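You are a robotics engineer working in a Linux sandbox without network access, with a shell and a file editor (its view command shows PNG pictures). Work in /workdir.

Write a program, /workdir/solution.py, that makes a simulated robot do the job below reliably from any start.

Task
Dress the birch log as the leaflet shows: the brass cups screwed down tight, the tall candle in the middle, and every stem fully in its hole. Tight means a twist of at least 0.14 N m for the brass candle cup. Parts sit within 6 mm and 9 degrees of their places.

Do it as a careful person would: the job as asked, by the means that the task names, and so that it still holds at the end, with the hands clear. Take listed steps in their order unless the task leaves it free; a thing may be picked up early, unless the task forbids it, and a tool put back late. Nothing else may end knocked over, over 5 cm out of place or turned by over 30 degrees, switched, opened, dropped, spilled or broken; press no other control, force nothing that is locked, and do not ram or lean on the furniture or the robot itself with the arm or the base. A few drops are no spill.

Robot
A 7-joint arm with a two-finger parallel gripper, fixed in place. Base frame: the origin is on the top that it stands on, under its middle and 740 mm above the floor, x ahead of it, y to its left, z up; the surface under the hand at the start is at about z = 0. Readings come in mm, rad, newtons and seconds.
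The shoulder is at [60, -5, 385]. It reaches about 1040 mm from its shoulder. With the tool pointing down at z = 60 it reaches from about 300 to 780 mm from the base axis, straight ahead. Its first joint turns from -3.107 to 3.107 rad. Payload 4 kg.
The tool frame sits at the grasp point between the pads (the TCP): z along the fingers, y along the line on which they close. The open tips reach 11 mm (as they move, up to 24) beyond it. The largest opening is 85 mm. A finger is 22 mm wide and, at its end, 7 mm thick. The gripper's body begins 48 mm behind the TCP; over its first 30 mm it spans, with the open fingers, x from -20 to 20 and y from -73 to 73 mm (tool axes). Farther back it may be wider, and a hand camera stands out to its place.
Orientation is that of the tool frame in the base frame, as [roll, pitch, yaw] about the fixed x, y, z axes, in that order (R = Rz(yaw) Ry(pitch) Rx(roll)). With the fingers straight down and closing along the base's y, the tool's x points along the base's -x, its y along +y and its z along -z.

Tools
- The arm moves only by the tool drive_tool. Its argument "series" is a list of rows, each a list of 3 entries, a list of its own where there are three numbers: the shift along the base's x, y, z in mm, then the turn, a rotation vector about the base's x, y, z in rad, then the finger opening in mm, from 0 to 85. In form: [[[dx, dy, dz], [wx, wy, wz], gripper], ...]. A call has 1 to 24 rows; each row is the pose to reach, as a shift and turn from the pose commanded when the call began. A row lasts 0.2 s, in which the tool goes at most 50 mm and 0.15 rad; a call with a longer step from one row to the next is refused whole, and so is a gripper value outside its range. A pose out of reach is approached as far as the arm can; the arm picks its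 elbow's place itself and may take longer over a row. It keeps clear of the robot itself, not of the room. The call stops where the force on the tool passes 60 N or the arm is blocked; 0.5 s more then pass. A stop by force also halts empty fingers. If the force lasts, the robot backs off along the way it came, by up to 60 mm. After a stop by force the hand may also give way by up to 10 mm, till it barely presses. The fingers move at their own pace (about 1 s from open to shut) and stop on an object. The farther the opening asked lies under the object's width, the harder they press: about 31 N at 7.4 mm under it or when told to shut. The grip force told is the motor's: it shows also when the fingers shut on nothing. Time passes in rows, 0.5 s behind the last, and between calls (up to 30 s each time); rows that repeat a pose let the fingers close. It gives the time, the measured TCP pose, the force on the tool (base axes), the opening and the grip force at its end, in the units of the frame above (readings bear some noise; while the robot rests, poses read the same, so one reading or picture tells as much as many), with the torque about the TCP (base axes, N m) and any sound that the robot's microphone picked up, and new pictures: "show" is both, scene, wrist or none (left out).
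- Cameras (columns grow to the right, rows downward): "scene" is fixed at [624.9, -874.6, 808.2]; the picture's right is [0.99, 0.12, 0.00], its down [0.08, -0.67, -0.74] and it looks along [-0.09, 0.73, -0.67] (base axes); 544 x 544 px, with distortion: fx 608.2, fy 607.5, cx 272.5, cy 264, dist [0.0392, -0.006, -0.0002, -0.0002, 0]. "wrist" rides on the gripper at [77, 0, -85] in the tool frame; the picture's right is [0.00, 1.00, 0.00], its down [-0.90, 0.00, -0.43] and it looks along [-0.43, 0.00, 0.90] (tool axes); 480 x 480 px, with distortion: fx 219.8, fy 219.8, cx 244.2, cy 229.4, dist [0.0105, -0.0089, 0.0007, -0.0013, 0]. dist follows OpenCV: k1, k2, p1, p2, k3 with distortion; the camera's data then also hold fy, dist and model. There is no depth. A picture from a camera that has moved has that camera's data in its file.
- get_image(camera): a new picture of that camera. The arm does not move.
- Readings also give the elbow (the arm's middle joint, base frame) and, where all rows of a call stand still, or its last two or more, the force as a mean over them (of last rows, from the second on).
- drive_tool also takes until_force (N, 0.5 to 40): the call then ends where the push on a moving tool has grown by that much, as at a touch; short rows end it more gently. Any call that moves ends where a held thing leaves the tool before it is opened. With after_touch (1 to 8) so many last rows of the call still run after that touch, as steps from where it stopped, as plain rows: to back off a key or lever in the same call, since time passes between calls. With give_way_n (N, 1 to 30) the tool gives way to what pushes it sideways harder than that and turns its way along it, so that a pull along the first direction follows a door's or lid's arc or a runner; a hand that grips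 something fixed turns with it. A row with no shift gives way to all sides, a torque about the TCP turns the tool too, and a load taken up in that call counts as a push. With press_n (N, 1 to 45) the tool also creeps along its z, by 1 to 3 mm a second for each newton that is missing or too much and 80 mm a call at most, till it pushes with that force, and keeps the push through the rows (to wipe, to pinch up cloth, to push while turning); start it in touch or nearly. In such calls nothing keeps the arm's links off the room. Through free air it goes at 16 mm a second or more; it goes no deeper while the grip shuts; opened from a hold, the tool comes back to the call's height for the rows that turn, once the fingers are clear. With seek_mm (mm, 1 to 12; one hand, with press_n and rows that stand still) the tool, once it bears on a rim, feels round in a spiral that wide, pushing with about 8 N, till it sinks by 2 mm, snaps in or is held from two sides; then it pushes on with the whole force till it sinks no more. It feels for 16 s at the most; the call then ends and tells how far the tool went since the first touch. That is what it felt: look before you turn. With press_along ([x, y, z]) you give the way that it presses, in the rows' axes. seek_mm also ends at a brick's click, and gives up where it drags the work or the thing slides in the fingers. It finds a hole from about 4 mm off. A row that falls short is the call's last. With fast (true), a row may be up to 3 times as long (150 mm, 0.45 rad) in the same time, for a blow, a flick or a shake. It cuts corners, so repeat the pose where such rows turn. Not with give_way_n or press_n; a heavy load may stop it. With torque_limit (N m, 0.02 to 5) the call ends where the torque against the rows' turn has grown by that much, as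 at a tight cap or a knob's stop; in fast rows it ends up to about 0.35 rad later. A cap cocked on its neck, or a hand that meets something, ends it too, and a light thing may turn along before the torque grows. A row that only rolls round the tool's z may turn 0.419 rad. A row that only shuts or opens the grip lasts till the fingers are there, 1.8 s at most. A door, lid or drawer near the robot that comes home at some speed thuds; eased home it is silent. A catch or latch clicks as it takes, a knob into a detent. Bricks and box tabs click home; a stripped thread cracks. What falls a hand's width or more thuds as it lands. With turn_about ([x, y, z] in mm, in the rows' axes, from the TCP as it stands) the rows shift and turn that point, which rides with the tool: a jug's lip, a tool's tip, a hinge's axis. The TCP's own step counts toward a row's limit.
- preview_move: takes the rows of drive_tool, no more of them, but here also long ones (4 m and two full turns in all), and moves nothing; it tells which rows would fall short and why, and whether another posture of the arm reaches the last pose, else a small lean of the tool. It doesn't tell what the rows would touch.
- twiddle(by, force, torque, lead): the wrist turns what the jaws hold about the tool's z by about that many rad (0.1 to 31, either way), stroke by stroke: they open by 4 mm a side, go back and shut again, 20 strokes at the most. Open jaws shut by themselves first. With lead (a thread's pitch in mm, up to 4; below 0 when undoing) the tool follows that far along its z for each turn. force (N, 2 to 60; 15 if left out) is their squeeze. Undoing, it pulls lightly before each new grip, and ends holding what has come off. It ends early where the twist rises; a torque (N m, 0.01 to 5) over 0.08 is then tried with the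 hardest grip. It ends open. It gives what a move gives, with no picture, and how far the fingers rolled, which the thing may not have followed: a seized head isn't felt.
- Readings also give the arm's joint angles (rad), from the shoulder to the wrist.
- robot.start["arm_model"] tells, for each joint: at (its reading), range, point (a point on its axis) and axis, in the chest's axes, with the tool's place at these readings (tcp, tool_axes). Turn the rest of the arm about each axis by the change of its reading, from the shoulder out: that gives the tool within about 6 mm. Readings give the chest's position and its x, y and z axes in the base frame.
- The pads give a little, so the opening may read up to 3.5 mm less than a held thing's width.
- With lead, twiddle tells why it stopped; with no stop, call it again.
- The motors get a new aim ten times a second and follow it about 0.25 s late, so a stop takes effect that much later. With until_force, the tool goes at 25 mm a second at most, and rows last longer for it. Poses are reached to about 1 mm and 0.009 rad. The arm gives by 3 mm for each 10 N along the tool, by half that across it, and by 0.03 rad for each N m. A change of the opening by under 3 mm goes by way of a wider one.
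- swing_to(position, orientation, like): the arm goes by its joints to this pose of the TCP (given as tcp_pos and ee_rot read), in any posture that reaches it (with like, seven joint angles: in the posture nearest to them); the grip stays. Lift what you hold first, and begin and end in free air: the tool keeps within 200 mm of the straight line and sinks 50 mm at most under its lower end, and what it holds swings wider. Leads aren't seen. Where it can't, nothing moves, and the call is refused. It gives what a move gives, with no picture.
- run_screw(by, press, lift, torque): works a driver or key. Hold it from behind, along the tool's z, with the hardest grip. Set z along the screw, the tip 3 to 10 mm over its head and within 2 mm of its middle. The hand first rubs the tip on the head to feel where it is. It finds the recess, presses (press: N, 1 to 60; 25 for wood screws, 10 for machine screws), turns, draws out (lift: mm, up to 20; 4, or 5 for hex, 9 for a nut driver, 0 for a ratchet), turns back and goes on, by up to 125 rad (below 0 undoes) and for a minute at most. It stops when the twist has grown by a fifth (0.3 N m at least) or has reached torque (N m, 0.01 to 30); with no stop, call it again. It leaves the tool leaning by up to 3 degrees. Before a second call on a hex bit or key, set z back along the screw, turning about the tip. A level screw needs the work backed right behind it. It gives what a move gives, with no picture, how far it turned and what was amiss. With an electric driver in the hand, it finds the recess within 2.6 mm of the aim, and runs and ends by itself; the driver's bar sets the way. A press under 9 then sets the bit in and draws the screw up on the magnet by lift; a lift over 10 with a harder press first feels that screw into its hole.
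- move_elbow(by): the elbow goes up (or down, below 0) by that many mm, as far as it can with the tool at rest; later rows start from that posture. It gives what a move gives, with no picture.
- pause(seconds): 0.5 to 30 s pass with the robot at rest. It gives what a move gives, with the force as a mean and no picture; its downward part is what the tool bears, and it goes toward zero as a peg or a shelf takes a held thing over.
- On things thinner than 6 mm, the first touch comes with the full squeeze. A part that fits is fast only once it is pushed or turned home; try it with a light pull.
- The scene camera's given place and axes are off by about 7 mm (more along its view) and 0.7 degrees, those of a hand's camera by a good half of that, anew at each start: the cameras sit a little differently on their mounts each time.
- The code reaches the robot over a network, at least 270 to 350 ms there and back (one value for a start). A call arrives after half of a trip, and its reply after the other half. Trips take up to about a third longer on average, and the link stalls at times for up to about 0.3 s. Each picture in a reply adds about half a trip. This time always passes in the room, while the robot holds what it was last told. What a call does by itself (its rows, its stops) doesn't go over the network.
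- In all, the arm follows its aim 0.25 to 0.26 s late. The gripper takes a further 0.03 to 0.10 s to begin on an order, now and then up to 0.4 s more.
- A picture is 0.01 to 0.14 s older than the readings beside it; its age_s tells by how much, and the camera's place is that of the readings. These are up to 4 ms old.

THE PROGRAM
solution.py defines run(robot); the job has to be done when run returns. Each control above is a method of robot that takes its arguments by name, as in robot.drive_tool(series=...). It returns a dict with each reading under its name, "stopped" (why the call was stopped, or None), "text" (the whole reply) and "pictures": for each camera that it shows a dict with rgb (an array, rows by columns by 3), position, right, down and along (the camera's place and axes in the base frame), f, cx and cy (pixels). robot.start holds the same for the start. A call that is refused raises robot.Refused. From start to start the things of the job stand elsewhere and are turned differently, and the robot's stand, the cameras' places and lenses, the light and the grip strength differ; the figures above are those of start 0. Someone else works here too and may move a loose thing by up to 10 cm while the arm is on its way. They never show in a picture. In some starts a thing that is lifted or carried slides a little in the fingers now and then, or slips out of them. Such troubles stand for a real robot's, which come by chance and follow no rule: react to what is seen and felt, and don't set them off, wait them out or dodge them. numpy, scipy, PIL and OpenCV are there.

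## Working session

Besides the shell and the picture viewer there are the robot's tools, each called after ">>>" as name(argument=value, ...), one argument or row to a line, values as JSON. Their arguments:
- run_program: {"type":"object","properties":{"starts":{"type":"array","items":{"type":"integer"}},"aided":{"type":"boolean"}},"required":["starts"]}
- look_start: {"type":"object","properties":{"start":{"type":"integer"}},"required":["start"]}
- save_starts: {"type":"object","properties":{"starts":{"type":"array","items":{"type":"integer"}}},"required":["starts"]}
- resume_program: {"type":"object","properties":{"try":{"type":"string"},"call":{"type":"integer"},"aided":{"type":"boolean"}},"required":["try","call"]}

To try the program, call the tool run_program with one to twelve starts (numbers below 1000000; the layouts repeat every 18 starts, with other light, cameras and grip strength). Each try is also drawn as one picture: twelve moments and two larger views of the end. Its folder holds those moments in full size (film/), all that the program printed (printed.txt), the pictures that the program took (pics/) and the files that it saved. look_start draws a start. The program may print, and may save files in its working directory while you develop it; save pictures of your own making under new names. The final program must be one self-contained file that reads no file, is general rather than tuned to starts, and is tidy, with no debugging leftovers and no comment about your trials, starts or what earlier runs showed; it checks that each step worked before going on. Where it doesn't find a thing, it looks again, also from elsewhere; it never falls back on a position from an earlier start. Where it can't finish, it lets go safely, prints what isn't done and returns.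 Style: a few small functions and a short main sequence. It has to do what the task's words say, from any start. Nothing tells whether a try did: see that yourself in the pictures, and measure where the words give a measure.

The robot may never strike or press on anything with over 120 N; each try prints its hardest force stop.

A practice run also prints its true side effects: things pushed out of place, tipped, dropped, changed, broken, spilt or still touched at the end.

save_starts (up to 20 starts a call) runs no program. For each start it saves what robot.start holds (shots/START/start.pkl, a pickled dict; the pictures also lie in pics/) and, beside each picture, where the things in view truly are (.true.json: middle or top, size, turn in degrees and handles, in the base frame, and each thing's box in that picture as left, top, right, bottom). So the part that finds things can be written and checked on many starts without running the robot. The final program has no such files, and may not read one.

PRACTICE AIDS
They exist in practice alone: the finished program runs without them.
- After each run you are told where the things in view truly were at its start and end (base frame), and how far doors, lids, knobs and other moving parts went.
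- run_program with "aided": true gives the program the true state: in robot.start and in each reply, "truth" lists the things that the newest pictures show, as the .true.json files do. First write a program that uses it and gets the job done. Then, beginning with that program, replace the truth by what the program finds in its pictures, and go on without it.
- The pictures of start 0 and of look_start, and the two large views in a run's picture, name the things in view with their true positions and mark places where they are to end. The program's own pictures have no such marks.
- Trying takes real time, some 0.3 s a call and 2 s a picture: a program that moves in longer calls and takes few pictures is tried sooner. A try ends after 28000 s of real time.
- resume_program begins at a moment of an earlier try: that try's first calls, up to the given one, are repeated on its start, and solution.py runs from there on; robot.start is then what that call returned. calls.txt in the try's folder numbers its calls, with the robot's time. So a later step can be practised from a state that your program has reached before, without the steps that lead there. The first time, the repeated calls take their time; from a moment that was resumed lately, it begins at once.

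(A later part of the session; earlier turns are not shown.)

```bash
cd /workdir && head -c 29000 src/p3_robot.py
```

```text
# ---------------------------------------------------------------- the robot

class Arm:
    """The robot's controls, in absolute poses."""

    def __init__(self, robot):
        self.robot, self.gap = robot, 85
        self.mount, self.gains = np.zeros(6), np.ones(3)    # the hand camera's calibration
        self.hold = None    # the part in the hand, in the tool frame
        self.taken = None   # the same, as it lay in the fingers when it was gripped or last slid
        self.note(robot.start)

    def note(self, reading):
        """Take in a reply. Tells why the call was stopped, if it was."""
        self.reading, self.joints = reading, np.array(reading['joint angles'])
        self.position, self.rot = tool_pose(reading)
        if self.hold and reading['gripper_force'] < 0.4 and self.squeeze() < 0.25:
            kind, self.hold = self.hold.kind, None
            raise Failed(f'the {kind} slipped out of the fingers')
        return reading['stopped']

    def look(self):
        self.note({**self.reading, **self.robot.get_image(camera='wrist')})
        return View(self.reading, self.mount, self.gains)

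    def corrected(self, views):
        return [View(view.reading, self.mount, self.gains) for view in views]

    def grip(self, gap):
        self.gap = float(gap)
        self.note(self.robot.drive_tool(series=[[[0, 0, 0], [0, 0, 0], self.gap]] * 2))

    def squeeze(self):
        return np.mean([self.robot.pause(seconds=0.5)['gripper_force'] for _ in range(3)])

    def clasp(self, shape):
        """Close the fingers on a part, on a brittle one by ever so little. Tells whether they hold it."""
        if not shape.brittle:
            self.grip(shape.width - 5.5)
            if self.reading['gripper_force'] < 13:
                self.grip(shape.width - 9)
            return self.reading['gripper_force'] > 7
        gap, touched = shape.width + 2, False
        while gap > shape.width - 2.5:
            self.grip(gap + 6)
            self.grip(gap)
            force = self.squeeze() if self.reading['gripper_force'] > 0.15 else 0
            if force > 1.5:
                return True
            touched |= force > 0.3
            gap -= 0.05 if touched else 0.25
        return False

    def follow(self, positions, rots, touch=None):
        """Go through these poses, one to a row. With touch, stop at that force and tell whether it came."""
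        guard = {'until_force': touch} if touch else {}
        for chunk in np.array_split(np.arange(len(positions)), (len(positions) + 23) // 24):
            rows = [[(positions[k] - self.position).tolist(),
                     Rotation.from_matrix(rots[k] @ self.rot.T).as_rotvec().tolist(), self.gap] for k in chunk]
            if self.note(self.robot.drive_tool(series=rows, **guard)):
                if not touch:
                    raise Failed('the arm was stopped on its way')
                return True
        return False

    def through(self, positions, rots, step=42, touch=None):
        """Go through these poses in straight lines, step mm to a row at the most."""
        points, turns = [self.position], [self.rot]
        for position, rot in zip(positions, rots):
            spin = Rotation.from_matrix(rot @ turns[-1].T).as_rotvec()
            along = np.linspace(0, 1, int(max(norm(position - points[-1]) / step, norm(spin) / 0.135)) + 2)[1:]
            points.extend(points[-1] + np.outer(along, position - points[-1]))
            turns.extend(turn(spin, along) @ turns[-1])
        return self.follow(points[1:], turns[1:], touch)

    def drive(self, *stops, rot=None, step=42, touch=None):
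        return self.through(stops, [self.rot if rot is None else rot] * len(stops), step, touch)

    def settle(self, position, rot, touch=None):
        """Go to a nearby pose as exactly as the arm can."""
        for _ in range(3):
            if self.drive(position, rot=rot, step=15, touch=touch):
                raise Failed('something is in the way')
            if norm(self.position - position) < 0.9:
                break

    def rise(self):
        if self.position[2] < 220:
            self.drive(np.r_[self.position[:2], 230])

    def travel(self, room, position, rot, joints):
        """Go to a pose in free air."""
        self.rise()
        start, goal = polar(self.position, self.rot, self.joints), polar(position, rot, joints)
        positions, rots = route(room, start, goal, self.reading['finger_gap'], self.hold)
        self.through(positions[1:], rots[1:])
        sag = forward(joints)[0][2] - self.reading['elbow'][2]
        if sag > 50:
            self.note(self.robot.move_elbow(by=min(sag, 400)))

    def go_above(self, room, plan):
        self.travel(room, plan.top, plan.rot, plan.joints)


# ---------------------------------------------------------------- looking

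def hover_at(arm, room, position, side, lean=0):
    """Take the hand to position, pointing down, with the camera on this side of it."""
    position = np.r_[position[:2] * max(1, 340 / norm(position[:2])), position[2]]
    side = unit(side * [1, 1, 0])
    rot = frame(-leaning(lean, -side), side)
    arm.travel(room, position, rot, best_posture(room, [position], rot)[1])


def hover_over(arm, room, seat, rot):
    hover_at(arm, room, np.r_[on_log(room.log, home_of(seat)).middle[:2], 290], rot @ CAMERA)


def sweep(arm, room, shift):
    """Pictures of the whole table, from places that are turned by shift degrees about the robot."""
    arm.grip(85)
    inner = [(azimuth, 340, 0) for azimuth in range(-50, 116, 33)]
    outer = [(azimuth, 470, 27) for azimuth in range(95, -56, -25)]
    views = []
    for azimuth, radius, lean in inner + outer:
        position = turn(Z, np.radians(azimuth + shift)) @ [radius, 0, 345]
        hover_at(arm, room, position, position, lean)
        views.append(arm.look())
    return views


def discover(arm, room, views):
    """From the first pictures, find the light's colour, the log and the camera's mount. Returns them corrected."""
    arm.gains = white_balance(views)
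    log = search_log(room, arm.corrected(views))[0]
    fits = [fit_log_holes(log + Z * half_turn, arm.mount, arm.corrected(views), (12, 6, 3, 2)) for half_turn in (0, np.pi)]
    log, mount, seen = max(fits, key=lambda result: result[2])
    if seen < 12:
        raise Failed('the log is not in sight')
    room.log, arm.mount = log, mount
    return arm.corrected(views)


def survey(arm, room, shift=0):
    """Look the whole table over, and find the log and all parts that are not yet mounted."""
    views = sweep(arm, room, shift)
    if room.log is None:
        views = discover(arm, room, views)
    else:
        locate_log(arm, room, views)
    read_table(views, room, [seat.kind for seat in SEATS if seat not in room.done])
    return views


def calibrate(arm, room):
    """Survey the table, then refine the camera's mount with close pictures of the log's holes."""
    views = survey(arm, room)
    for along, twist in ((-60, -1), (0, 0), (60, 1)):
        side = turn(Z, twist) @ unit(room.log * [1, 1, 0])
        hover_at(arm, room, placed(room.log, np.array([[along, 0, 175]]))[0] - 10 * side, side)
        views.append(arm.look())
    if fit_log_holes(room.log, arm.mount, views[-3:], (4, 2))[2] < 8:
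        raise Failed('the log is not where it was')
    room.log, arm.mount, _ = fit_log_holes(room.log, arm.mount, views, (4, 2, 1.5))


def locate_log(arm, room, views):
    """Measure the log again if the pictures show enough of it, and search for it if it has gone."""
    held = [arm.hold.moved(arm.position, arm.rot)] if arm.hold else []
    log, contrast, most = fit_log(room.log, room, views, LOG_PLAY, held)
    if most < 60:
        return
    if contrast < 0.45 * most:
        log, contrast, most = max((log, contrast, most), search_log(room, views, held, log), key=lambda result: result[1])
    if contrast < 0.2 * most:
        raise Failed('the log is not where it was')
    if contrast > 0.45 * most:
        room.log = log


def look_round(arm, room, position, rot, spread):
    """Pictures from both sides of a pose, as far out as there is room, and then from the pose itself."""
    arm.drive(position, rot=rot)
    views = []
    for side in (1, -1):
        for stop in position + np.outer([side, 0.6 * side], spread * unit(rot[:, 1] * [1, 1, 0])):
            clear = hand_clearance(room, np.linspace(position, stop, 5)[1:], rot, arm.gap).min()
            if clear > 12 and best_posture(room, [position, stop], rot)[0] > 0.05:
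                arm.drive(stop, rot=rot, step=30)
                views.append(arm.look())
                break
    arm.drive(position, rot=rot, step=30)
    return views + [arm.look()]


def measure_hold(arm, view):
    """Find how the part lies in the fingers, and tell whether that is known well enough to mount it.

    One picture tells little about depth, so the part counts as unmoved unless it has clearly slid.
    The ragged head of a stem that has slid does not show exactly where its tip is.
    """
    taken = arm.taken.moved(arm.position, arm.rot)
    tilt = (0.05, 0.015, 0.05) if taken.shape.stem else 0.015
    part = fit(taken, [view], (1, 1.5, 0.7), tilt, arm.rot, lambda *pose: np.square(pose[2]).sum(1), (2.0, 0.8))
    other = fit(taken, [view], (5, 1.5, 4), (0.08, 0.2, 0.08), arm.rot, lambda *pose: norm(pose[2]), (3.0, 1.5, 0.8))
    slid = likeness(other, [view]) > likeness(part, [view]) + 0.22
    if slid:
        part, arm.taken = other, other.seen_from(arm.position, arm.rot)
    arm.hold = part.seen_from(arm.position, arm.rot)
    return likeness(part, [view]) > 0.2 and not (slid and part.shape.stem)


# ---------------------------------------------------------------- taking and leaving

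def choose_grip(room, part, holds):
    """Score, hold and reach for a part, and a spot to move it to first if it cannot go straight in."""
    direct = (*direct_grip(room, part, holds), None)
    if direct[0] > 0:
        return direct
    score, *moving = moving_grip(room, part, holds)
    return (min(score, 1) - 3, *moving) if min(score, 1) - 3 > direct[0] else direct


def look_closely(arm, room, part, plan):
    """Measure a loose part from above. Returns the pictures."""
    arm.go_above(room, plan)
    views = look_round(arm, room, plan.top, plan.rot, 80)
    kept = fit_resting(part, views, room, 3)
    station = part.shape.middle if part.shape.stem else part.shape.profile[-1][0] / 2
    score, found = recognise(part.kind, kept.tip + station * kept.axis, views, room)
    if score < likeness(kept, views) + 0.1:
        score, found = likeness(kept, views), kept
    if score < 0.45:
        raise Failed(f'the {part.kind} is not where it was')
    part.tip, part.axis, part.sunk = found.tip, found.axis, found.sunk
    return views


def grip_at(arm, hold, part, rot):
    """Bring the open fingers round a part and close them on it."""
    position, rot = aligned(hold, part, rot)
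    hover, gap = position - BACK_OFF * rot[:, 2], arm.gap
    arm.drive(hover, rot=rot)
    arm.drive(position, rot=rot, step=3, touch=2.5)
    if 1.2 < norm(arm.position - position) < 5:
        arm.drive(position, rot=rot, step=1, touch=2.5)
    if norm(arm.position - position) > 5 or not arm.clasp(part.shape):
        arm.grip(gap)
        arm.drive(hover, step=12)
        raise Failed(f'the fingers did not get the {part.kind}')
    held = part.seen_from(arm.position, arm.rot)
    arm.hold = arm.taken = held.moved(-held.middle[1] * Y)


def take(arm, room, part, hold, plan, views):
    """Measure a loose part from close by, grip it and lift it."""
    arm.grip(plan.gap)
    arm.go_above(room, plan)
    views = views + look_round(arm, room, plan.position - BACK_OFF * plan.rot[:, 2], plan.rot, 55)
    found = fit_resting(part, views[-4:], room, 2)
    if likeness(found, views[-1:]) < 0.35:
        raise Failed(f'the {part.kind} is not where it was')
    grip_at(arm, hold, found, plan.rot)
    room.loose.remove(part)
    lifted = arm.position + Z * (36 if found.axis[2] > 0.9 else 12)
    arm.drive(lifted, step=6)
    arm.drive(lifted - BACK_OFF * arm.rot[:, 2], plan.top, step=25)


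def let_go(arm, gap):
    """Open the fingers and draw them back."""
    arm.hold = None
    arm.grip(gap)
    arm.drive(arm.position - BACK_OFF * arm.rot[:, 2], step=12)


def set_down(arm, room, spot=None):
    """Leave what the hand holds on free table, at spot or wherever there is room."""
    shape = arm.hold.shape
    tilts = [shape.rest, 90, 60, 120, 35] if shape.stem else [0, shape.rest, 60]
    spots = [spot] * bool(spot) + [other for tilt in tilts for other in resting_spots(room, arm.hold.kind, tilt)]
    plans = (reach_to_leave(room, arm.hold, other) for other in spots)
    plan = next((plan for plan in plans if plan.score > -5), None)
    if plan is None:
        raise Failed(f'there is no room to put the {arm.hold.kind} down')
    arm.go_above(room, plan)
    arm.drive(plan.position + 25 * Z, rot=plan.rot)
    arm.drive(plan.position - 8 * Z, rot=plan.rot, step=1.2, touch=1.5)
    room.loose.append(arm.hold.moved(arm.position, arm.rot))
    let_go(arm, plan.gap)


def make_room(arm, room, part):
    """Move a close neighbour of a part to free table, if it has one that can be gripped."""
    for other in room.loose:
        if other is not part and norm(other.middle - part.middle) < 110:
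            seat = next(seat for seat in SEATS if seat.kind == other.kind and seat not in room.done)
            score, hold, plan, spot = moving_grip(room, other, mounting_holds(room, seat))
            if score > HOPELESS:
                take(arm, room, other, hold, plan, look_closely(arm, room, other, plan))
                return set_down(arm, room, spot)


def fetch(arm, room, seat):
    """Get a part for this seat into the hand, with a grip by which it can be mounted."""
    holds = mounting_holds(room, seat)
    parts = [part for part in room.loose if part.kind == seat.kind]
    if not parts:
        raise Failed(f'no loose {seat.kind} is in sight')
    part = max(parts, key=lambda part: direct_grip(room, part, holds)[0])
    for _ in range(4):
        score, hold, plan, spot = choose_grip(room, part, holds)
        if score > HOPELESS:
            views = look_closely(arm, room, part, plan)
            score, hold, plan, spot = choose_grip(room, part, holds)
        if score <= HOPELESS:
            make_room(arm, room, part)
            break
        take(arm, room, part, hold, plan, views)
        if spot is None:
            return
        set_down(arm, room, spot)
        part = room.loose[-1]
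    raise Failed(f'there is no good way to grip the {seat.kind}')


# ---------------------------------------------------------------- mounting

def take_bearings(arm, room):
    view = arm.look()
    locate_log(arm, room, [view])
    if not measure_hold(arm, view):
        raise Failed(f'the {arm.hold.kind} has slid in the fingers')


def plan_mounting(arm, room, seat):
    plan = reach_to_mount(room, arm.hold, seat)
    if plan.score < HOPELESS:
        raise Failed(f'the {seat.kind} cannot be mounted as it is held')
    return plan


def bring_to(arm, room, seat):
    """Carry the held part to just before its seat, and measure both on the way. Returns the plan."""
    hover_over(arm, room, seat, plan_mounting(arm, room, seat).rot)
    take_bearings(arm, room)
    for _ in range(3):
        plan, planned = plan_mounting(arm, room, seat), arm.hold
        arm.go_above(room, plan)
        lookouts = [stop for stop in np.linspace(plan.top, plan.hover, 9)
                    if in_sight(room.mounted(), stop + plan.rot @ CAMERA, planned.moved(stop, plan.rot).tip[None] - 10 * Z)]
        arm.drive(lookouts[-1], rot=plan.rot, step=30)
        take_bearings(arm, room)
        if planned.axis @ arm.hold.axis > np.cos(np.radians(10)):
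            arm.drive(plan.hover, rot=plan.rot, step=20)
            return plan
    raise Failed(f'the {seat.kind} keeps sliding in the fingers')


def advance(arm, mouth, depth, force):
    """Line the held part up with a mouth and feel it in by depth. Tells how deep it went."""
    position, rot = aligned(arm.hold, mouth, arm.rot)
    arm.settle(position + 6 * mouth.axis, rot, 3)
    arm.drive(position - depth * mouth.axis, rot=rot, step=1, touch=force)
    return (position - arm.position) @ mouth.axis


def press_home(arm, axis, way):
    """Push the held part on against this axis till it goes no farther, by way at most. Tells how far it went."""
    start, rot = arm.position, arm.rot
    for _ in range(4):
        before = arm.position
        if not arm.drive(start - way * axis, rot=rot, step=1, touch=3.5) or norm(arm.position - before) < 1:
            break
    return (start - arm.position) @ axis


def push_in(arm, mouth):
    """Put the held stem or candle into its hole. Tells whether it met the bottom where that should be.

    The light grip on a brittle part lets it slide there instead.
    """
    shape, full = mouth.shape, depth_of(mouth)
    depth = advance(arm, mouth, 9, 1.3 if shape.brittle else 2.5)
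    if depth > (7 if shape.brittle else 3):
        depth += press_home(arm, mouth.axis, full + 6 - depth)
    if full - (3.5 if shape.stem else 6) < depth < full + (9 if shape.brittle else 4):
        return True
    arm.drive(arm.position + (depth + 25) * mouth.axis, step=4)
    return False


def screw_on(arm, stud):
    """Set the held cup on its stud and screw it down tight. Tells whether it found the stud."""
    if arm.hold.axis[2] > -np.cos(np.radians(8)) or arm.reading['finger_gap'] > stud.shape.width + 2:
        raise Failed('the cup lies askew in the fingers')
    arm.hold = Part('cup', arm.hold.middle + stud.shape.middle * Z, -Z)
    if not 1 < advance(arm, stud, 12, 3) < 7.8:
        arm.drive(arm.position + 30 * Z, step=6)
        return False
    arm.hold = None
    for _ in range(6):
        stop = arm.note(arm.robot.twiddle(by=8, force=20, torque=0.2, lead=1.25))
        arm.gap = arm.reading['finger_gap']
        if stop:
            break
        if norm((stud.tip - arm.position)[:2]) > 1:
            arm.drive(np.r_[stud.tip[:2], arm.position[2]], step=1, touch=4)
    if 'torque asked' not in str(stop):
        let_go(arm, 55)
        raise Failed('the cup does not get tight')
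    return True


def put_in(arm, room, seat):
    """Mount the held part. After a miss, measure anew and aim a little aside. Returns the plan."""
    for aside in (0 * X, X, -X, Y, -Y):
        plan, mouth = bring_to(arm, room, seat), on_log(room.log, seat)
        mouth = mouth.moved(frame(mouth.axis, arm.rot[:, 0]) @ aside * (2.5 if seat.shape.stem else 1.4))
        if (screw_on if seat.kind == 'cup' else push_in)(arm, mouth):
            return plan
    raise Failed(f'the {seat.kind} does not go into its place')


def seated(room, seat, views):
    """The part in a seat as the pictures show it, how far it stands out and how well it shows."""
    home = on_log(room.log, home_of(seat))
    home.sunk = True
    part = fit(home, views, (1, 1, 5), 0.02, frame(home.axis, X), lambda *pose: np.square(pose[2]).sum(1) / 3, (2.0, 0.9))
    return part, (part.tip - home.tip) @ home.axis, likeness(part, views)


def press_again(arm, room, seat, part, way):
    """Grip a mounted part that stands out, and push it home."""
    hold = max(mounting_holds(room, seat), key=lambda option: option[1])[0]
    plan = reach_to_mount(room, hold, seat)
    if plan.score < -5:
        raise Failed(f'the {seat.kind} stands out, and there is no room to push it home')
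    arm.grip(plan.gap)
    arm.go_above(room, plan)
    grip_at(arm, hold, part, plan.rot)
    press_home(arm, part.axis, way)
    let_go(arm, plan.gap)


def mount(arm, room, seat):
    """Fetch and mount the part for a seat, unless it has one; then check from above that it sits."""
    if seat not in room.done:
        fetch(arm, room, seat)
        let_go(arm, max(put_in(arm, room, seat).gap, arm.gap))
        room.done.append(seat)
    hover_over(arm, room, seat, arm.rot)
    views = look_round(arm, room, arm.position, arm.rot, 70)
    locate_log(arm, room, views)
    part, out, score = seated(room, seat, views)
    if score < 0.25:
        room.done.remove(seat)
        raise Failed(f'the {seat.kind} is not in its place')
    if out > 7.5 and seat.kind != 'cup':
        press_again(arm, room, seat, part, out + 4)


def free_hand(arm, room):
    """Leave on the table what the hand still holds, and rise."""
    if arm.hold:
        if arm.position[2] < 220:
            arm.drive(arm.position + 40 * (arm.rot @ arm.hold.axis), step=8)
        set_down(arm, room)
    arm.rise()


def persist(arm, room, step, *details):
    """Try a step till it works, a few times. After a failure, look the table over from other places."""
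    for shift in (None, 0, 12, -12, 6, -6, 9, -9, 3, -3):
        try:
            free_hand(arm, room)
            if shift is not None:
                survey(arm, room, shift)
            return step(arm, room, *details)
        except (Failed, arm.robot.Refused) as trouble:
            print(f'{arm.reading["t"]:.0f} s: {trouble}.')
    raise Failed('a step keeps failing')


def give_up(arm, room):
    """Let go safely and tell what is left to do."""
    with suppress(Failed, arm.robot.Refused):
        free_hand(arm, room)
    print('The job is not finished.')
    for seat in SEATS:
        if seat not in room.done:
            print(f'Not done: the {seat.kind} at {seat.tip[0]:.0f} mm from the middle of the log.')


def run(robot):
    arm, room = Arm(robot), Room()
    try:
        arm.drive(np.r_[arm.position[:2], max(arm.position[2], 350)])
        persist(arm, room, calibrate)
        for seat in SEATS:
            persist(arm, room, mount, seat)
        for seat in SEATS:      # check that each part still sits, and mend it if not
            persist(arm, room, mount, seat)
        print('The log is dressed.')
    except Failed:
        give_up(arm, room)
```

```bash
cd /workdir && tail -c +29001 src/p3_robot.py; cat src/dev.py
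```

```text
# ================= development logging =================
import pickle, time, traceback, functools
_F=open('log.txt','w'); _S={'arm':None,'truth':[],'n':0,'pics':[],'calls':0}
_N={'brass candle cup':'cup','short candle':'short candle','tall candle':'tall candle','pine cone':'cone','berry sprig':'berry','white rose':'rose','pine sprig':'pine','birch log':'log'}
def L(*a):
    arm=_S['arm']; print('%4d c%d p%d'%(arm.reading['t'] if arm else 0,_S['calls'],len(_S['pics'])),*a,file=_F,flush=True)
import builtins
def print(*a,**k):
    if 'file' not in k: L('!!! FAILED',*a)
    builtins.print(*a,**k)
def r1(v): return str(np.round(v,1).tolist()).replace(' ','')
def _err(part,rot=None):
    T=[t for t in _S['truth'] if _N.get(t['name'])==part.kind]
    if not T: return 'no truth'
    t=min(T,key=lambda t:norm(np.array(t['centre'])-part.middle)); Ln=t['size'][2]; e=part.tip+part.axis*Ln/2-t['centre']
    dt=np.degrees(np.arccos(np.clip(part.axis[2],-1,1)))-t['tilt']; dy=(np.degrees(np.arctan2(part.axis[1],part.axis[0]))-t['yaw']+270)%360-180
    return 'e%s tilt%d%+.0f yaw%+.0f'%(r1(e if rot is None else rot.T@e),t['tilt'],dt,dy if t['tilt']>15 else 0)
def _logerr(log):
    T=[t for t in _S['truth'] if t['name']=='birch log']
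    return r1(log[:2]-T[0]['centre'][:2])+' %.1f'%((np.degrees(log[2])-T[0]['yaw']+180)%360-180) if T else r1(log*[1,1,57.3])
def _hold(h): return 'mid%s ang%.0f skew%.0f'%(r1(h.middle),np.degrees(np.arctan2(-h.axis[0],-h.axis[2])),np.degrees(np.arcsin(h.axis[1])))
class _Robot:
    def __init__(s,r): s.r=r; s.start=r.start; s.Refused=r.Refused
    def __getattr__(s,n):
        def f(**k):
            try: o=getattr(s.r,n)(**k); _S['calls']+=1
            except s.Refused as e: L('   REFUSED',n,e,str(k)[:200] if n!='swing_to' else r1(k['position'])+str(np.round(k['like'],2))); raise
            if o.get('t',0)>4600: raise RuntimeError('dev cap')
            if o.get('truth') and o.get('pictures'): _S['truth']=o['truth']
            if 'wrist' in (o.get('pictures') or {}):
                a=_S['arm']; _S['pics'].append(1); room=_S.get('room')
                w=o['pictures']['wrist']; rd={**a.reading,**o,'text':'','pictures':{'wrist':{**w,'rgb':cv2.imencode('.png',w['rgb'])[1].tobytes()}}}
                with open('p%03d.pkl'%len(_S['pics']),'wb') as fh: pickle.dump(dict(reading=rd,mount=a.mount,gains=a.gains,hold=a.hold and dict(vars(a.hold)),log=room and room.log),fh)
            if o.get('heard'): L('    HEARD',o['heard'])
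            if n=='move_elbow': L('    elbow',int(k['by']),o['elbow'][2]-_S['arm'].reading['elbow'][2])
            if o.get('stopped') or n=='twiddle': L('   ',n,'stop:',str(o['stopped'])[:70],'F',o.get('force'),'z',o['tcp_pos'][2],'gap',o['finger_gap'],[(k,v) for k,v in o.items() if 'roll' in k])
            return o
        return f
def _wrap(name,after):
    f=globals()[name]
    @functools.wraps(f)
    def g(*a,**k):
        r=f(*a,**k)
        try: m=after(r,*a,**k); m is not None and L(name,m)
        except Exception as e: L(name,'logfail',repr(e))
        return r
    globals()[name]=g
def _dump(room,name):
    d=dict(vars(room)); d['loose']=[(p.kind,p.tip,p.axis) for p in room.loose]; d['done']=[SEATS.index(s) for s in room.done]; d['mount']=_S['arm'].mount; pickle.dump(d,open(name,'wb'))
def _sv(r,arm,room,*a):
    _S['room']=room; _S['n']+=1; _dump(room,'room%d.pkl'%_S['n']); return ' '.join('%s%.2f'%(p.kind[:2],likeness(p,r)) for p in room.loose)+' table %s %s'%(r1(room.table_half),np.round(arm.gains,2))+' n=%d'%len(room.loose)
_wrap('survey',_sv)
_wrap('calibrate',lambda r,arm,room:r1(arm.mount*[1,1,1,57,57,57])+' log '+_logerr(room.log))
_wrap('measure_hold',lambda r,arm,view:'%.2f %s %s'%(likeness(arm.hold.moved(arm.position,arm.rot),[view]),_hold(arm.hold),_err(arm.hold.moved(arm.position,arm.rot),arm.rot)))
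_wrap('choose_grip',lambda r,room,part,holds:'%s %s %.1f %s gap%s lean%s %s'%(part.kind,r1(part.middle),r[0],r[1] and _hold(r[1]),r[2] and r[2].gap,r[2] and r[2].rot is not None and int(np.degrees(np.arccos(-r[2].rot[2,2]))),'MOVE' if r[3] else ''))
_wrap('look_closely',lambda r,arm,room,part,plan:'%.2f %s'%(likeness(part,r),_err(part)))
_wrap('aligned',lambda r,hold,target,rot:('target '+_err(target)) if _S['arm'].hold is None else None)
_wrap('take',lambda r,arm,*a:_hold(arm.hold))
_wrap('set_down',lambda r,arm,room,*a:r1(room.loose[-1].middle))
_wrap('bring_to',lambda r,arm,room,seat:'score %.1f gap %.0f lean %.0f yz %.2f'%(r.score,r.gap,np.degrees(np.arccos(-r.rot[2,2])),r.rot[2,1]))
_wrap('fit_log',lambda r,log,room,views,slack,held=():'%s q %.2f n %d'%(_logerr(r[0]),r[1]/max(r[2],1),r[2]))
_wrap('advance',lambda r,arm,*a:'depth %.1f'%r)
_wrap('press_home',lambda r,arm,axis,way:'%.1f of %.1f'%(r,way))
_cl=Arm.clasp
def _clasp(arm,shape):
    r=_cl(arm,shape); L('clasp',r,'asked %.1f gap %.1f F %.1f'%(arm.gap,arm.reading['finger_gap'],arm.reading['gripper_force'])); return r
Arm.clasp=_clasp
def _seated(r,room,seat,views):
    home=on_log(room.log,home_of(seat)); T=[t for t in _S['truth'] if _N.get(t['name'])==seat.kind]
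    m='%s seat%d fit out %.1f like %.2f'%(seat.kind,SEATS.index(seat),r[1],r[2])
    if T:
        t=min(T,key=lambda t:norm(np.array(t['centre'])-home.middle)); e=frame(home.axis,Z if home.axis[2]<.99 else X).T@(t['centre']-home.tip-home.axis*t['size'][2]/2); m+=' TRUE up/side/out %s tilt %d'%(r1(e),t['tilt'])
    return m+' ======'
_wrap('seated',_seated)
_ArmInit=Arm.__init__
def _ai(self,robot): _S['arm']=None; _ArmInit(self,robot); _S['arm']=self
Arm.__init__=_ai
_run=run
def run(robot):
    try: _run(_Robot(robot))
    except Exception: L(traceback.format_exc()); print(traceback.format_exc()[-90:])
    L('end')
```

```bash
cd /workdir; cat off.py lg.sh; ls runs | tail -12; ls runs/024_start135 | head -20; nproc
```

```text
import pickle,json,glob,time,numpy as np
from main import *
from PIL import Image
NAME={'brass candle cup':'cup','short candle':'short candle','tall candle':'tall candle','pine cone':'cone','berry sprig':'berry','white rose':'rose','pine sprig':'pine','birch log':'log'}
def truth(s):
    T={}
    for c in('scene','wrist'):
        for t in json.load(open(f'shots/{s%18}/pics/000_{c}.true.json'))['things']: T[(t['name'],tuple(t['centre']))]=t
    return [dict(t,kind=NAME.get(t['name'],t['name'])) for t in T.values()]
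def readings(run): return [o for o in pickle.load(open(f'runs/{run}/log.pkl','rb')) if 'wrist' in o.get('pictures',{})]
def draw(view,parts,scale=1,mask=True):
    im=view.picture['rgb'].copy()
    if mask: im=(im*(0.5+0.5*view.maps['clear'][...,None])).astype(np.uint8)
    im=cv2.resize(im,None,fx=scale,fy=scale,interpolation=cv2.INTER_CUBIC)
    for p in parts:
        if isinstance(p,np.ndarray): pts=[p]
        else: pts=[outline(d,a,p.tip[None],p.axis[None],view.place)[0][0] for c,d,a in outline_groups(p.shape)]
        for P in pts:
            for u,v in (view.project(P)+.5)*scale-.5:
                if 0<u<im.shape[1] and 0<v<im.shape[0]: cv2.circle(im,(int(round(u)),int(round(v))),1,(0,255,255),-1)
    return im
def save(ims,cols,name='v/a.png'):
    ims=list(ims); ims+=[ims[0]*0]*(-len(ims)%cols); Image.fromarray(np.vstack([np.hstack(ims[i:i+cols]) for i in range(0,len(ims),cols)])).save(name)
def pic(run,n,gains=None):
    d=pickle.load(open(f'runs/{run}/p{n:03d}.pkl','rb')); w=d['reading']['pictures']['wrist']
    if isinstance(w['rgb'],bytes): w['rgb']=cv2.imdecode(np.frombuffer(w['rgb'],np.uint8),1)
    v=View(d['reading'],d['mount'],d.get('gains',np.ones(3)) if gains is None else gains); v.log=d['log']; v.truth=[dict(t,kind=NAME.get(t['name'],t['name'])) for t in d['reading'].get('truth',[])]
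    v.pos,v.rot=tool_pose(d['reading']); v.hold=d['hold'] and Part(**d['hold']); return v
def crop(view,parts,centre,half=80,scale=4):
    im=draw(view,parts,scale,False); u,v=(view.project(centre)*scale).astype(int); h=half*scale
    im=np.pad(im,((h,h),(h,h),(0,0))); return im[v:v+2*h,u:u+2*h]
def true_part(t):
    y=np.radians(t['yaw']-90);k=np.radians(t['tilt']); a=np.array([np.cos(y)*np.sin(k),np.sin(y)*np.sin(k),np.cos(k)])
    return Part(t['kind'],np.array(t['centre'])-a*t['size'][2]/2,a)
def npics(run): return len(glob.glob(f'runs/{run}/p[0-9]*.pkl'))
def takes(run):
    "picture numbers of pre-grasp views and kinds"
    out=[];kind=None
    for l in open(f'runs/{run}/log.txt'):
        w=l.split()
        if len(w)>4 and w[3]=='choose_grip': kind=w[4]+(' candle' if w[5]=='candle' else '')
        if len(w)>4 and w[3]=='aligned': out.append((int(w[2][1:]),kind))
    return out
def load_room(run,n):
    d=pickle.load(open(f'runs/{run}/room{n}.pkl','rb')); r=Room(); r.__dict__.update(d); r.loose=[Part(*p) for p in d['loose']]; r.done=[SEATS[k] for k in d["done"]]
    if r.table_half is None: r.table=r.leaflet.copy(); r.table_half=np.array([2000,200.])
    return r
#!/bin/bash
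# lg.sh run [from to] : compact log
awk -v a=${2:-0} -v b=${3:-99999} '$1>=a && $1<=b' runs/$1/log.txt | grep -v "twiddle stop: None" | sed 's/drive_tool stop: stopped in row \([0-9]*\): the force on the tool changed[^F]*F/touch r\1 F/;s/measure_hold/mh/;s/choose_grip/cg/;s/look_closely/lc/;s/aligned target/at/;s/ mid\[/ [/;s/skew/sk/;s/ \[\]$//;s/ c[0-9]* p/ p/;s/  */ /g;s/TRUE up.side.out/T/;s/ ======//' | cut -c1-120
021_start21
021_start24
021_start47
021_start49
024_start105
024_start109
024_start112
024_start116
024_start118
024_start124
024_start135
024_start47
calls.txt
film
film.png
log.txt
p001.pkl
p002.pkl
p003.pkl
p004.pkl
p005.pkl
p006.pkl
p007.pkl
p008.pkl
p009.pkl
p010.pkl
p011.pkl
p012.pkl
p013.pkl
p014.pkl
p015.pkl
p016.pkl
2
```

```bash
cd /workdir && cut -c1-200 runs/024_start135/log.txt | head -150
```

```text
  48 c29 p13 fit_log [-5.1,2.9] 0.1 q 0.30 n 1050
  48 c29 p13 fit_log [-11.3,1.0] -179.2 q 0.13 n 865
  48 c29 p13 fit_log [-5.0,2.9] 0.1 q 0.30 n 1050
  48 c29 p13 survey ta0.94 sh0.93 sh0.92 be0.91 be0.89 cu0.96 cu0.96 cu0.93 pi0.86 pi0.77 pi0.71 pi0.58 co0.84 co0.67 ro0.86 table [645.0,407.5] [1.07 1.15 1.16] n=15
  95 c38 p15     elbow 51 46.799999999999955
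  98 c39 p16 calibrate [2.4,-1.6,-6.4,0.1,0.4,0.3] log [0.3,0.4] 0.0
 100 c40 p16 choose_grip cup [31.6,433.4,25.0] 7.3 mid[0.0,0.0,14.8] ang0 skew-0 gap53.0 lean0 
 112 c48 p19 look_closely 0.98 e[0.1,0.1,-0.0] tilt0+0 yaw+0
 112 c48 p19 choose_grip cup [32.1,433.1,25.0] 7.3 mid[0.0,0.0,14.8] ang0 skew-0 gap53.0 lean0 
 125 c57 p22 aligned target e[0.0,0.2,0.0] tilt0+0 yaw+0
 135 c60 p22 clasp True asked 23.5 gap 28.9 F 22.4
 137 c62 p22     drive_tool stop: stopped in row 7: the held thing left the tool; the commanded pose is  F [-1.1, -0.5, 0.4] z 202.6 gap 23.2 []
 140 c65 p22 !!! FAILED 140 s: the cup slipped out of the fingers.
 191 c94 p35 fit_log [0.3,0.5] 0.0 q 0.61 n 1223
 191 c94 p35 survey sh0.93 sh0.93 be0.92 ta0.91 be0.90 cu0.95 cu0.92 cu0.82 pi0.85 pi0.75 pi0.66 pi0.60 co0.88 co0.66 ro0.86 table [645.0,407.5] [1.07 1.15 1.16] n=15
 191 c94 p35 choose_grip cup [159.4,545.3,25.0] 4.8 mid[0.0,0.0,14.8] ang0 skew-0 gap53.0 lean0 
 236 c101 p37 look_closely 0.91 e[0.7,0.6,0.0] tilt0+0 yaw+0
 236 c101 p37 choose_grip cup [159.7,545.6,25.0] 4.7 mid[0.0,0.0,14.8] ang0 skew-0 gap53.0 lean0 
 245 c108 p39 aligned target e[0.5,0.4,0.0] tilt0+0 yaw+0
 256 c112 p39 clasp True asked 23.5 gap 29.6 F 32.5
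 261 c114 p39 take mid[-0.4,0.0,14.2] ang0 skew-0
 266 c116 p40 fit_log [0.1,0.6] 0.0 q 0.68 n 186
 266 c116 p40 measure_hold 0.89 mid[-0.1,0.2,14.3] ang0 skew-0 e[-0.1,0.2,0.2] tilt0+0 yaw+0
 270 c119 p41 fit_log [0.0,0.0] -0.0 q 0.79 n 125
 270 c119 p41 measure_hold 0.89 mid[-0.3,-0.0,14.2] ang0 skew-0 e[-0.3,0.3,0.2] tilt0+0 yaw+0
 272 c120 p41 bring_to score 8.0 gap 41 lean 0 yz -0.00
 276 c124 p41     drive_tool stop: stopped in row 13: the force on the tool changed by as much as was ask F [0.6, 0.3, -0.3] z 118.3 gap 29.6 []
 280 c124 p41 advance depth 5.9
 280 c125 p41     twiddle stop: None F [0.1, 0.1, 0.0] z 117.3 gap 44.6 [('fingers rolled', 7.994)]
 315 c126 p41     twiddle stop: None F [0.5, 0.6, 0.1] z 116.3 gap 44.6 [('fingers rolled', 7.994)]
 350 c127 p41     twiddle stop: the twist at the wrist rose to the torque asked for F [-0.5, -0.7, -0.5] z 116.8 gap 44.6 [('fingers rolled', 2.635)]
 389 c138 p44 fit_log [0.4,0.1] -0.0 q 0.74 n 688
 389 c138 p44 seated cup seat0 fit out -1.0 like 0.91 TRUE up/side/out [-0.4,-0.1,0.0] tilt 0 ======
 389 c138 p44 choose_grip cup [24.7,293.0,25.0] 4.7 mid[0.0,0.0,14.8] ang0 skew-0 gap53.0 lean0 
 411 c146 p46 look_closely 0.97 e[0.6,0.8,-0.0] tilt0+0 yaw+0
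 411 c146 p46 choose_grip cup [25.6,292.8,25.0] 4.7 mid[0.0,0.0,14.8] ang0 skew-0 gap53.0 lean0 
 421 c153 p48 aligned target e[0.5,0.7,0.0] tilt0+0 yaw+0
 430 c156 p48 clasp True asked 23.5 gap 29.3 F 29.1
 435 c158 p48 take mid[-0.6,-0.0,15.6] ang0 skew-0
 443 c161 p49 fit_log [-0.0,0.1] -0.0 q 0.72 n 230
 443 c161 p49 measure_hold 0.93 mid[-0.3,-0.4,15.8] ang0 skew0 e[-1.1,-0.5,0.1] tilt0+0 yaw+0
 447 c164 p50 fit_log [0.2,-0.1] -0.1 q 0.83 n 122
 447 c164 p50 measure_hold 0.93 mid[0.0,0.0,15.8] ang0 skew-0 e[0.4,0.4,-0.4] tilt0+0 yaw+0
 450 c165 p50 bring_to score 8.0 gap 41 lean 0 yz 0.00
 452 c168 p50     drive_tool stop: stopped in row 14: the force on the tool changed by as much as was ask F [-0.1, -2.1, 1.0] z 119.7 gap 29.3 []
 456 c168 p50 advance depth 6.1
 456 c169 p50     twiddle stop: None F [0.7, 1.0, -0.7] z 118.2 gap 44.5 [('fingers rolled', 7.994)]
 491 c170 p50     twiddle stop: None F [-0.4, 0.3, -1.3] z 117.1 gap 43.8 [('fingers rolled', 7.994)]
 526 c171 p50     twiddle stop: the twist at the wrist rose to the torque asked for F [0.0, 0.3, 0.6] z 117.3 gap 43.8 [('fingers rolled', 2.635)]
 567 c182 p53 fit_log [0.4,0.2] -0.0 q 0.77 n 776
 567 c182 p53 seated cup seat1 fit out -0.8 like 0.90 TRUE up/side/out [-0.4,-0.3,0.0] tilt 0 ======
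 567 c182 p53 choose_grip cup [3.6,415.7,15.9] -99.0 mid[0.0,0.0,14.8] ang0 skew-0 gap0 leanFalse 
 567 c182 p53 !!! FAILED 567 s: there is no good way to grip the cup.
 614 c209 p66 fit_log [-0.1,0.2] -0.1 q 0.66 n 1599
 614 c209 p66 survey sh0.93 sh0.93 be0.92 ta0.91 be0.89 cu0.82 pi0.87 pi0.75 pi0.69 pi0.58 co0.83 co0.65 ro0.85 table [645.0,407.5] [1.07 1.15 1.16] n=13
 614 c209 p66 choose_grip cup [3.9,415.4,15.9] -99.0 mid[0.0,0.0,14.8] ang0 skew-0 gap0 leanFalse 
 614 c209 p66 !!! FAILED 614 s: there is no good way to grip the cup.
 684 c236 p79 fit_log [-0.1,0.3] -0.0 q 0.66 n 1676
 684 c236 p79 survey be0.92 sh0.92 sh0.91 ta0.93 be0.81 cu0.78 pi0.88 pi0.75 pi0.75 pi0.74 co0.81 co0.67 ro0.87 table [645.0,407.5] [1.07 1.15 1.16] n=13
 684 c236 p79 choose_grip cup [10.0,418.4,25.0] 7.2 mid[0.0,0.0,14.8] ang0 skew-0 gap53.0 lean0 
 723 c239 p79     elbow 89 81.5
 733 c246 p82 look_closely 0.89 e[0.2,-0.0,-1.4] tilt58+44 yaw-78
 733 c246 p82 choose_grip cup [4.9,414.2,15.9] -99.0 mid[0.0,0.0,14.8] ang0 skew-0 gap0 leanFalse 
 733 c246 p82 !!! FAILED 733 s: there is no good way to grip the cup.
 783 c274 p95 fit_log [-0.1,0.2] -0.0 q 0.68 n 1565
 783 c274 p95 survey ta0.95 be0.92 sh0.91 sh0.90 be0.76 cu0.69 pi0.87 pi0.75 pi0.75 pi0.71 co0.83 co0.67 ro0.86 table [645.0,407.5] [1.07 1.15 1.16] n=13
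 783 c274 p95 choose_grip cup [3.7,416.9,15.9] -99.0 mid[0.0,0.0,14.8] ang0 skew-0 gap0 leanFalse 
 783 c274 p95 !!! FAILED 783 s: there is no good way to grip the cup.
 853 c301 p108 fit_log [-0.1,0.3] -0.0 q 0.66 n 1675
 853 c301 p108 survey sh0.93 sh0.92 be0.91 ta0.91 be0.89 cu0.84 pi0.87 pi0.82 pi0.74 pi0.65 co0.83 co0.65 ro0.83 table [645.0,407.5] [1.07 1.15 1.16] n=13
 853 c301 p108 choose_grip cup [3.7,416.2,15.9] -99.0 mid[0.0,0.0,14.8] ang0 skew-0 gap0 leanFalse 
 853 c301 p108 !!! FAILED 853 s: there is no good way to grip the cup.
 923 c328 p121 fit_log [-0.1,0.3] -0.0 q 0.68 n 1492
 923 c328 p121 survey ta0.94 sh0.93 sh0.92 be0.88 be0.83 cu0.78 pi0.87 pi0.75 pi0.72 pi0.70 co0.80 co0.72 ro0.88 table [645.0,407.5] [1.07 1.15 1.16] n=13
 923 c328 p121 choose_grip cup [4.2,416.0,15.9] -99.0 mid[0.0,0.0,14.8] ang0 skew-0 gap0 leanFalse 
 923 c328 p121 !!! FAILED 924 s: there is no good way to grip the cup.
 992 c355 p134 fit_log [-0.2,0.2] -0.0 q 0.66 n 1708
 992 c355 p134 survey sh0.94 be0.92 sh0.92 ta0.91 be0.89 cu0.86 pi0.88 pi0.78 pi0.74 pi0.70 co0.79 co0.67 ro0.85 table [645.0,407.5] [1.07 1.15 1.16] n=13
 992 c355 p134 choose_grip cup [3.7,415.7,15.9] -99.0 mid[0.0,0.0,14.8] ang0 skew-0 gap0 leanFalse 
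 992 c355 p134 !!! FAILED 993 s: there is no good way to grip the cup.
1062 c382 p147 fit_log [0.0,0.2] -0.0 q 0.68 n 1473
1062 c382 p147 survey ta0.93 sh0.91 sh0.91 be0.89 be0.85 cu0.66 pi0.86 pi0.77 pi0.73 pi0.72 co0.82 co0.65 ro0.86 table [645.0,407.5] [1.07 1.15 1.16] n=13
1062 c382 p147 choose_grip cup [15.3,419.8,15.9] -2.0 mid[0.0,0.0,18.8] ang-60 skew-0 gap53.0 lean41 MOVE
1109 c391 p150 look_closely 0.61 e[-1.9,-1.0,-1.5] tilt58+44 yaw+52
1109 c391 p150 choose_grip cup [16.8,416.2,15.9] -2.0 mid[0.0,0.0,18.8] ang-60 skew-0 gap53.0 lean41 MOVE
1120 c398 p152 aligned target e[-1.9,0.2,1.6] tilt58+44 yaw+63
1130 c401 p152 clasp True asked 23.5 gap 35.9 F 37.5
1134 c403 p152 take mid[0.8,0.0,18.9] ang-60 skew0
1141 c406 p152     elbow 250 250.00000000000006
1151 c409 p152     drive_tool stop: stopped in row 4: the force on the tool changed by as much as was aske F [-0.2, 0.8, -0.1] z 38.1 gap 35.9 []
1156 c411 p152 set_down [-1.2,501.2,29.3]
1156 c411 p152 choose_grip cup [-1.2,501.2,29.3] 7.3 mid[0.0,0.0,14.8] ang0 skew-0 gap53.0 lean0 
1170 c420 p155 look_closely 0.92 e[-5.3,89.0,-2.0] tilt58-58 yaw-149
1170 c420 p155 choose_grip cup [5.7,508.0,25.0] 7.3 mid[0.0,0.0,14.8] ang0 skew-0 gap53.0 lean0 
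1182 c429 p158 aligned target e[-4.7,88.4,-2.0] tilt58-58 yaw+78
1193 c433 p158 clasp True asked 23.5 gap 37.3 F 37.7
1198 c435 p158 take mid[-0.0,-0.0,15.5] ang-0 skew-0
1203 c437 p159 fit_log [0.1,0.3] -0.1 q 0.74 n 142
1203 c437 p159 measure_hold 0.69 mid[1.1,2.0,16.0] ang-0 skew-0 e[-0.0,1.5,0.6] tilt180-180 yaw-38
1208 c440 p160 fit_log [-0.1,-0.1] -0.1 q 0.72 n 86
1208 c440 p160 measure_hold 0.88 mid[1.6,-0.6,16.3] ang-0 skew0 e[0.9,-0.7,0.8] tilt180-180 yaw+154
1210 c441 p160 bring_to score 8.0 gap 41 lean 0 yz -0.00
1210 c441 p160 !!! FAILED 1211 s: the cup lies askew in the fingers.
1225 c447 p160     drive_tool stop: stopped in row 12: the force on the tool changed by as much as was ask F [0.8, -0.2, 0.1] z 40.3 gap 37.3 []
1232 c449 p160 set_down [0.4,501.2,24.0]
1283 c478 p173 fit_log [-0.0,0.2] -0.0 q 0.66 n 1615
1283 c478 p173 survey sh0.93 sh0.93 ta0.92 be0.91 be0.89 cu0.90 pi0.87 pi0.74 pi0.69 pi0.67 co0.80 co0.66 ro0.82 table [645.0,407.5] [1.07 1.15 1.16] n=13
1283 c478 p173 choose_grip cup [0.2,501.8,25.0] 7.3 mid[0.0,0.0,14.8] ang0 skew-0 gap53.0 lean0 
1330 c487 p176 look_closely 0.94 e[-0.0,-0.6,-0.0] tilt180-180 yaw+80
1330 c487 p176 choose_grip cup [1.0,500.4,25.0] 7.3 mid[0.0,0.0,14.8] ang0 skew-0 gap53.0 lean0 
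1342 c496 p179 aligned target e[0.4,-1.0,0.0] tilt180-180 yaw-70
1353 c500 p179 clasp True asked 23.5 gap 37.6 F 37.8
1358 c502 p179 take mid[-0.7,0.0,16.0] ang0 skew0
1363 c504 p180 fit_log [-0.1,0.2] -0.2 q 0.75 n 143
1363 c504 p180 measure_hold 0.71 mid[0.6,1.5,16.6] ang0 skew-0 e[0.1,1.6,0.5] tilt179-179 yaw+72
1367 c507 p181 fit_log [-0.1,-0.1] -0.1 q 0.72 n 87
1367 c507 p181 measure_hold 0.87 mid[0.8,0.4,16.8] ang0 skew0 e[1.1,0.5,0.9] tilt179-179 yaw+140
1369 c508 p181 bring_to score 8.0 gap 41 lean 0 yz -0.00
1369 c508 p181 !!! FAILED 1370 s: the cup lies askew in the fingers.
1383 c514 p181     drive_tool stop: stopped in row 12: the force on the tool changed by as much as was ask F [-0.4, -0.9, 0.5] z 40.9 gap 37.6 []
1391 c516 p181 set_down [-0.9,499.7,24.1]
1439 c545 p194 fit_log [-0.0,0.1] -0.1 q 0.67 n 1596
1439 c545 p194 survey ta0.94 sh0.93 sh0.92 be0.91 be0.86 cu0.92 pi0.86 pi0.70 pi0.67 pi0.66 co0.81 co0.67 ro0.87 table [645.0,407.5] [1.07 1.15 1.16] n=13
1439 c545 p194 choose_grip cup [-1.7,499.5,25.0] 7.3 mid[0.0,0.0,14.8] ang0 skew-0 gap53.0 lean0 
1488 c554 p197 look_closely 0.93 e[0.2,-0.8,0.0] tilt180-180 yaw+84
1488 c554 p197 choose_grip cup [-0.8,498.2,25.0] 7.3 mid[0.0,0.0,14.8] ang0 skew-0 gap53.0 lean0 
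1500 c563 p200 aligned target e[0.8,-1.0,-0.0] tilt180-180 yaw-119
1511 c567 p200 clasp True asked 23.5 gap 38.1 F 37.2
1515 c569 p200 take mid[-0.6,-0.0,15.7] ang-0 skew-0
1520 c571 p201 fit_log [-0.1,0.2] -0.1 q 0.74 n 172
1520 c571 p201 measure_hold 0.73 mid[1.0,2.0,16.4] ang-0 skew0 e[0.4,2.1,1.0] tilt179-179 yaw-129
1525 c574 p202 fit_log [-0.2,-0.3] -0.1 q 0.71 n 84
1525 c574 p202 measure_hold 0.90 mid[0.5,-0.3,16.4] ang-0 skew-0 e[0.5,-0.1,0.6] tilt179-178 yaw-23
1527 c575 p202 bring_to score 8.0 gap 41 lean 0 yz 0.00
1527 c575 p202 !!! FAILED 1527 s: the cup lies askew in the fingers.
1540 c581 p202     drive_tool stop: stopped in row 7: the force on the tool changed by as much as was aske F [0.6, 0.0, 1.2] z 41.5 gap 37.1 []
1546 c583 p202 set_down [-0.9,498.9,25.1]
1548 c584 p202 !!! FAILED The job is not finished.
1548 c584 p202 !!! FAILED Not done: the cup at 88 mm from the middle of the log.
1548 c584 p202 !!! FAILED Not done: the pine at -142 mm from the middle of the log.
1548 c584 p202 !!! FAILED Not done: the pine at 142 mm from the middle of the log.
1548 c584 p202 !!! FAILED Not done: the pine at -50 mm from the middle of the log.
1548 c584 p202 !!! FAILED Not done: the pine at 50 mm from the middle of the log.
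1548 c584 p202 !!! FAILED Not done: the rose at 0 mm from the middle of the log.
1548 c584 p202 !!! FAILED Not done: the cone at -56 mm from the middle of the log.
1548 c584 p202 !!! FAILED Not done: the cone at 56 mm from the middle of the log.
1548 c584 p202 !!! FAILED Not done: the berry at -110 mm from the middle of the log.
1548 c584 p202 !!! FAILED Not done: the berry at 110 mm from the middle of the log.
1548 c584 p202 !!! FAILED Not done: the tall candle at 0 mm from the middle of the log.
1548 c584 p202 !!! FAILED Not done: the short candle at -88 mm from the middle of the log.
```

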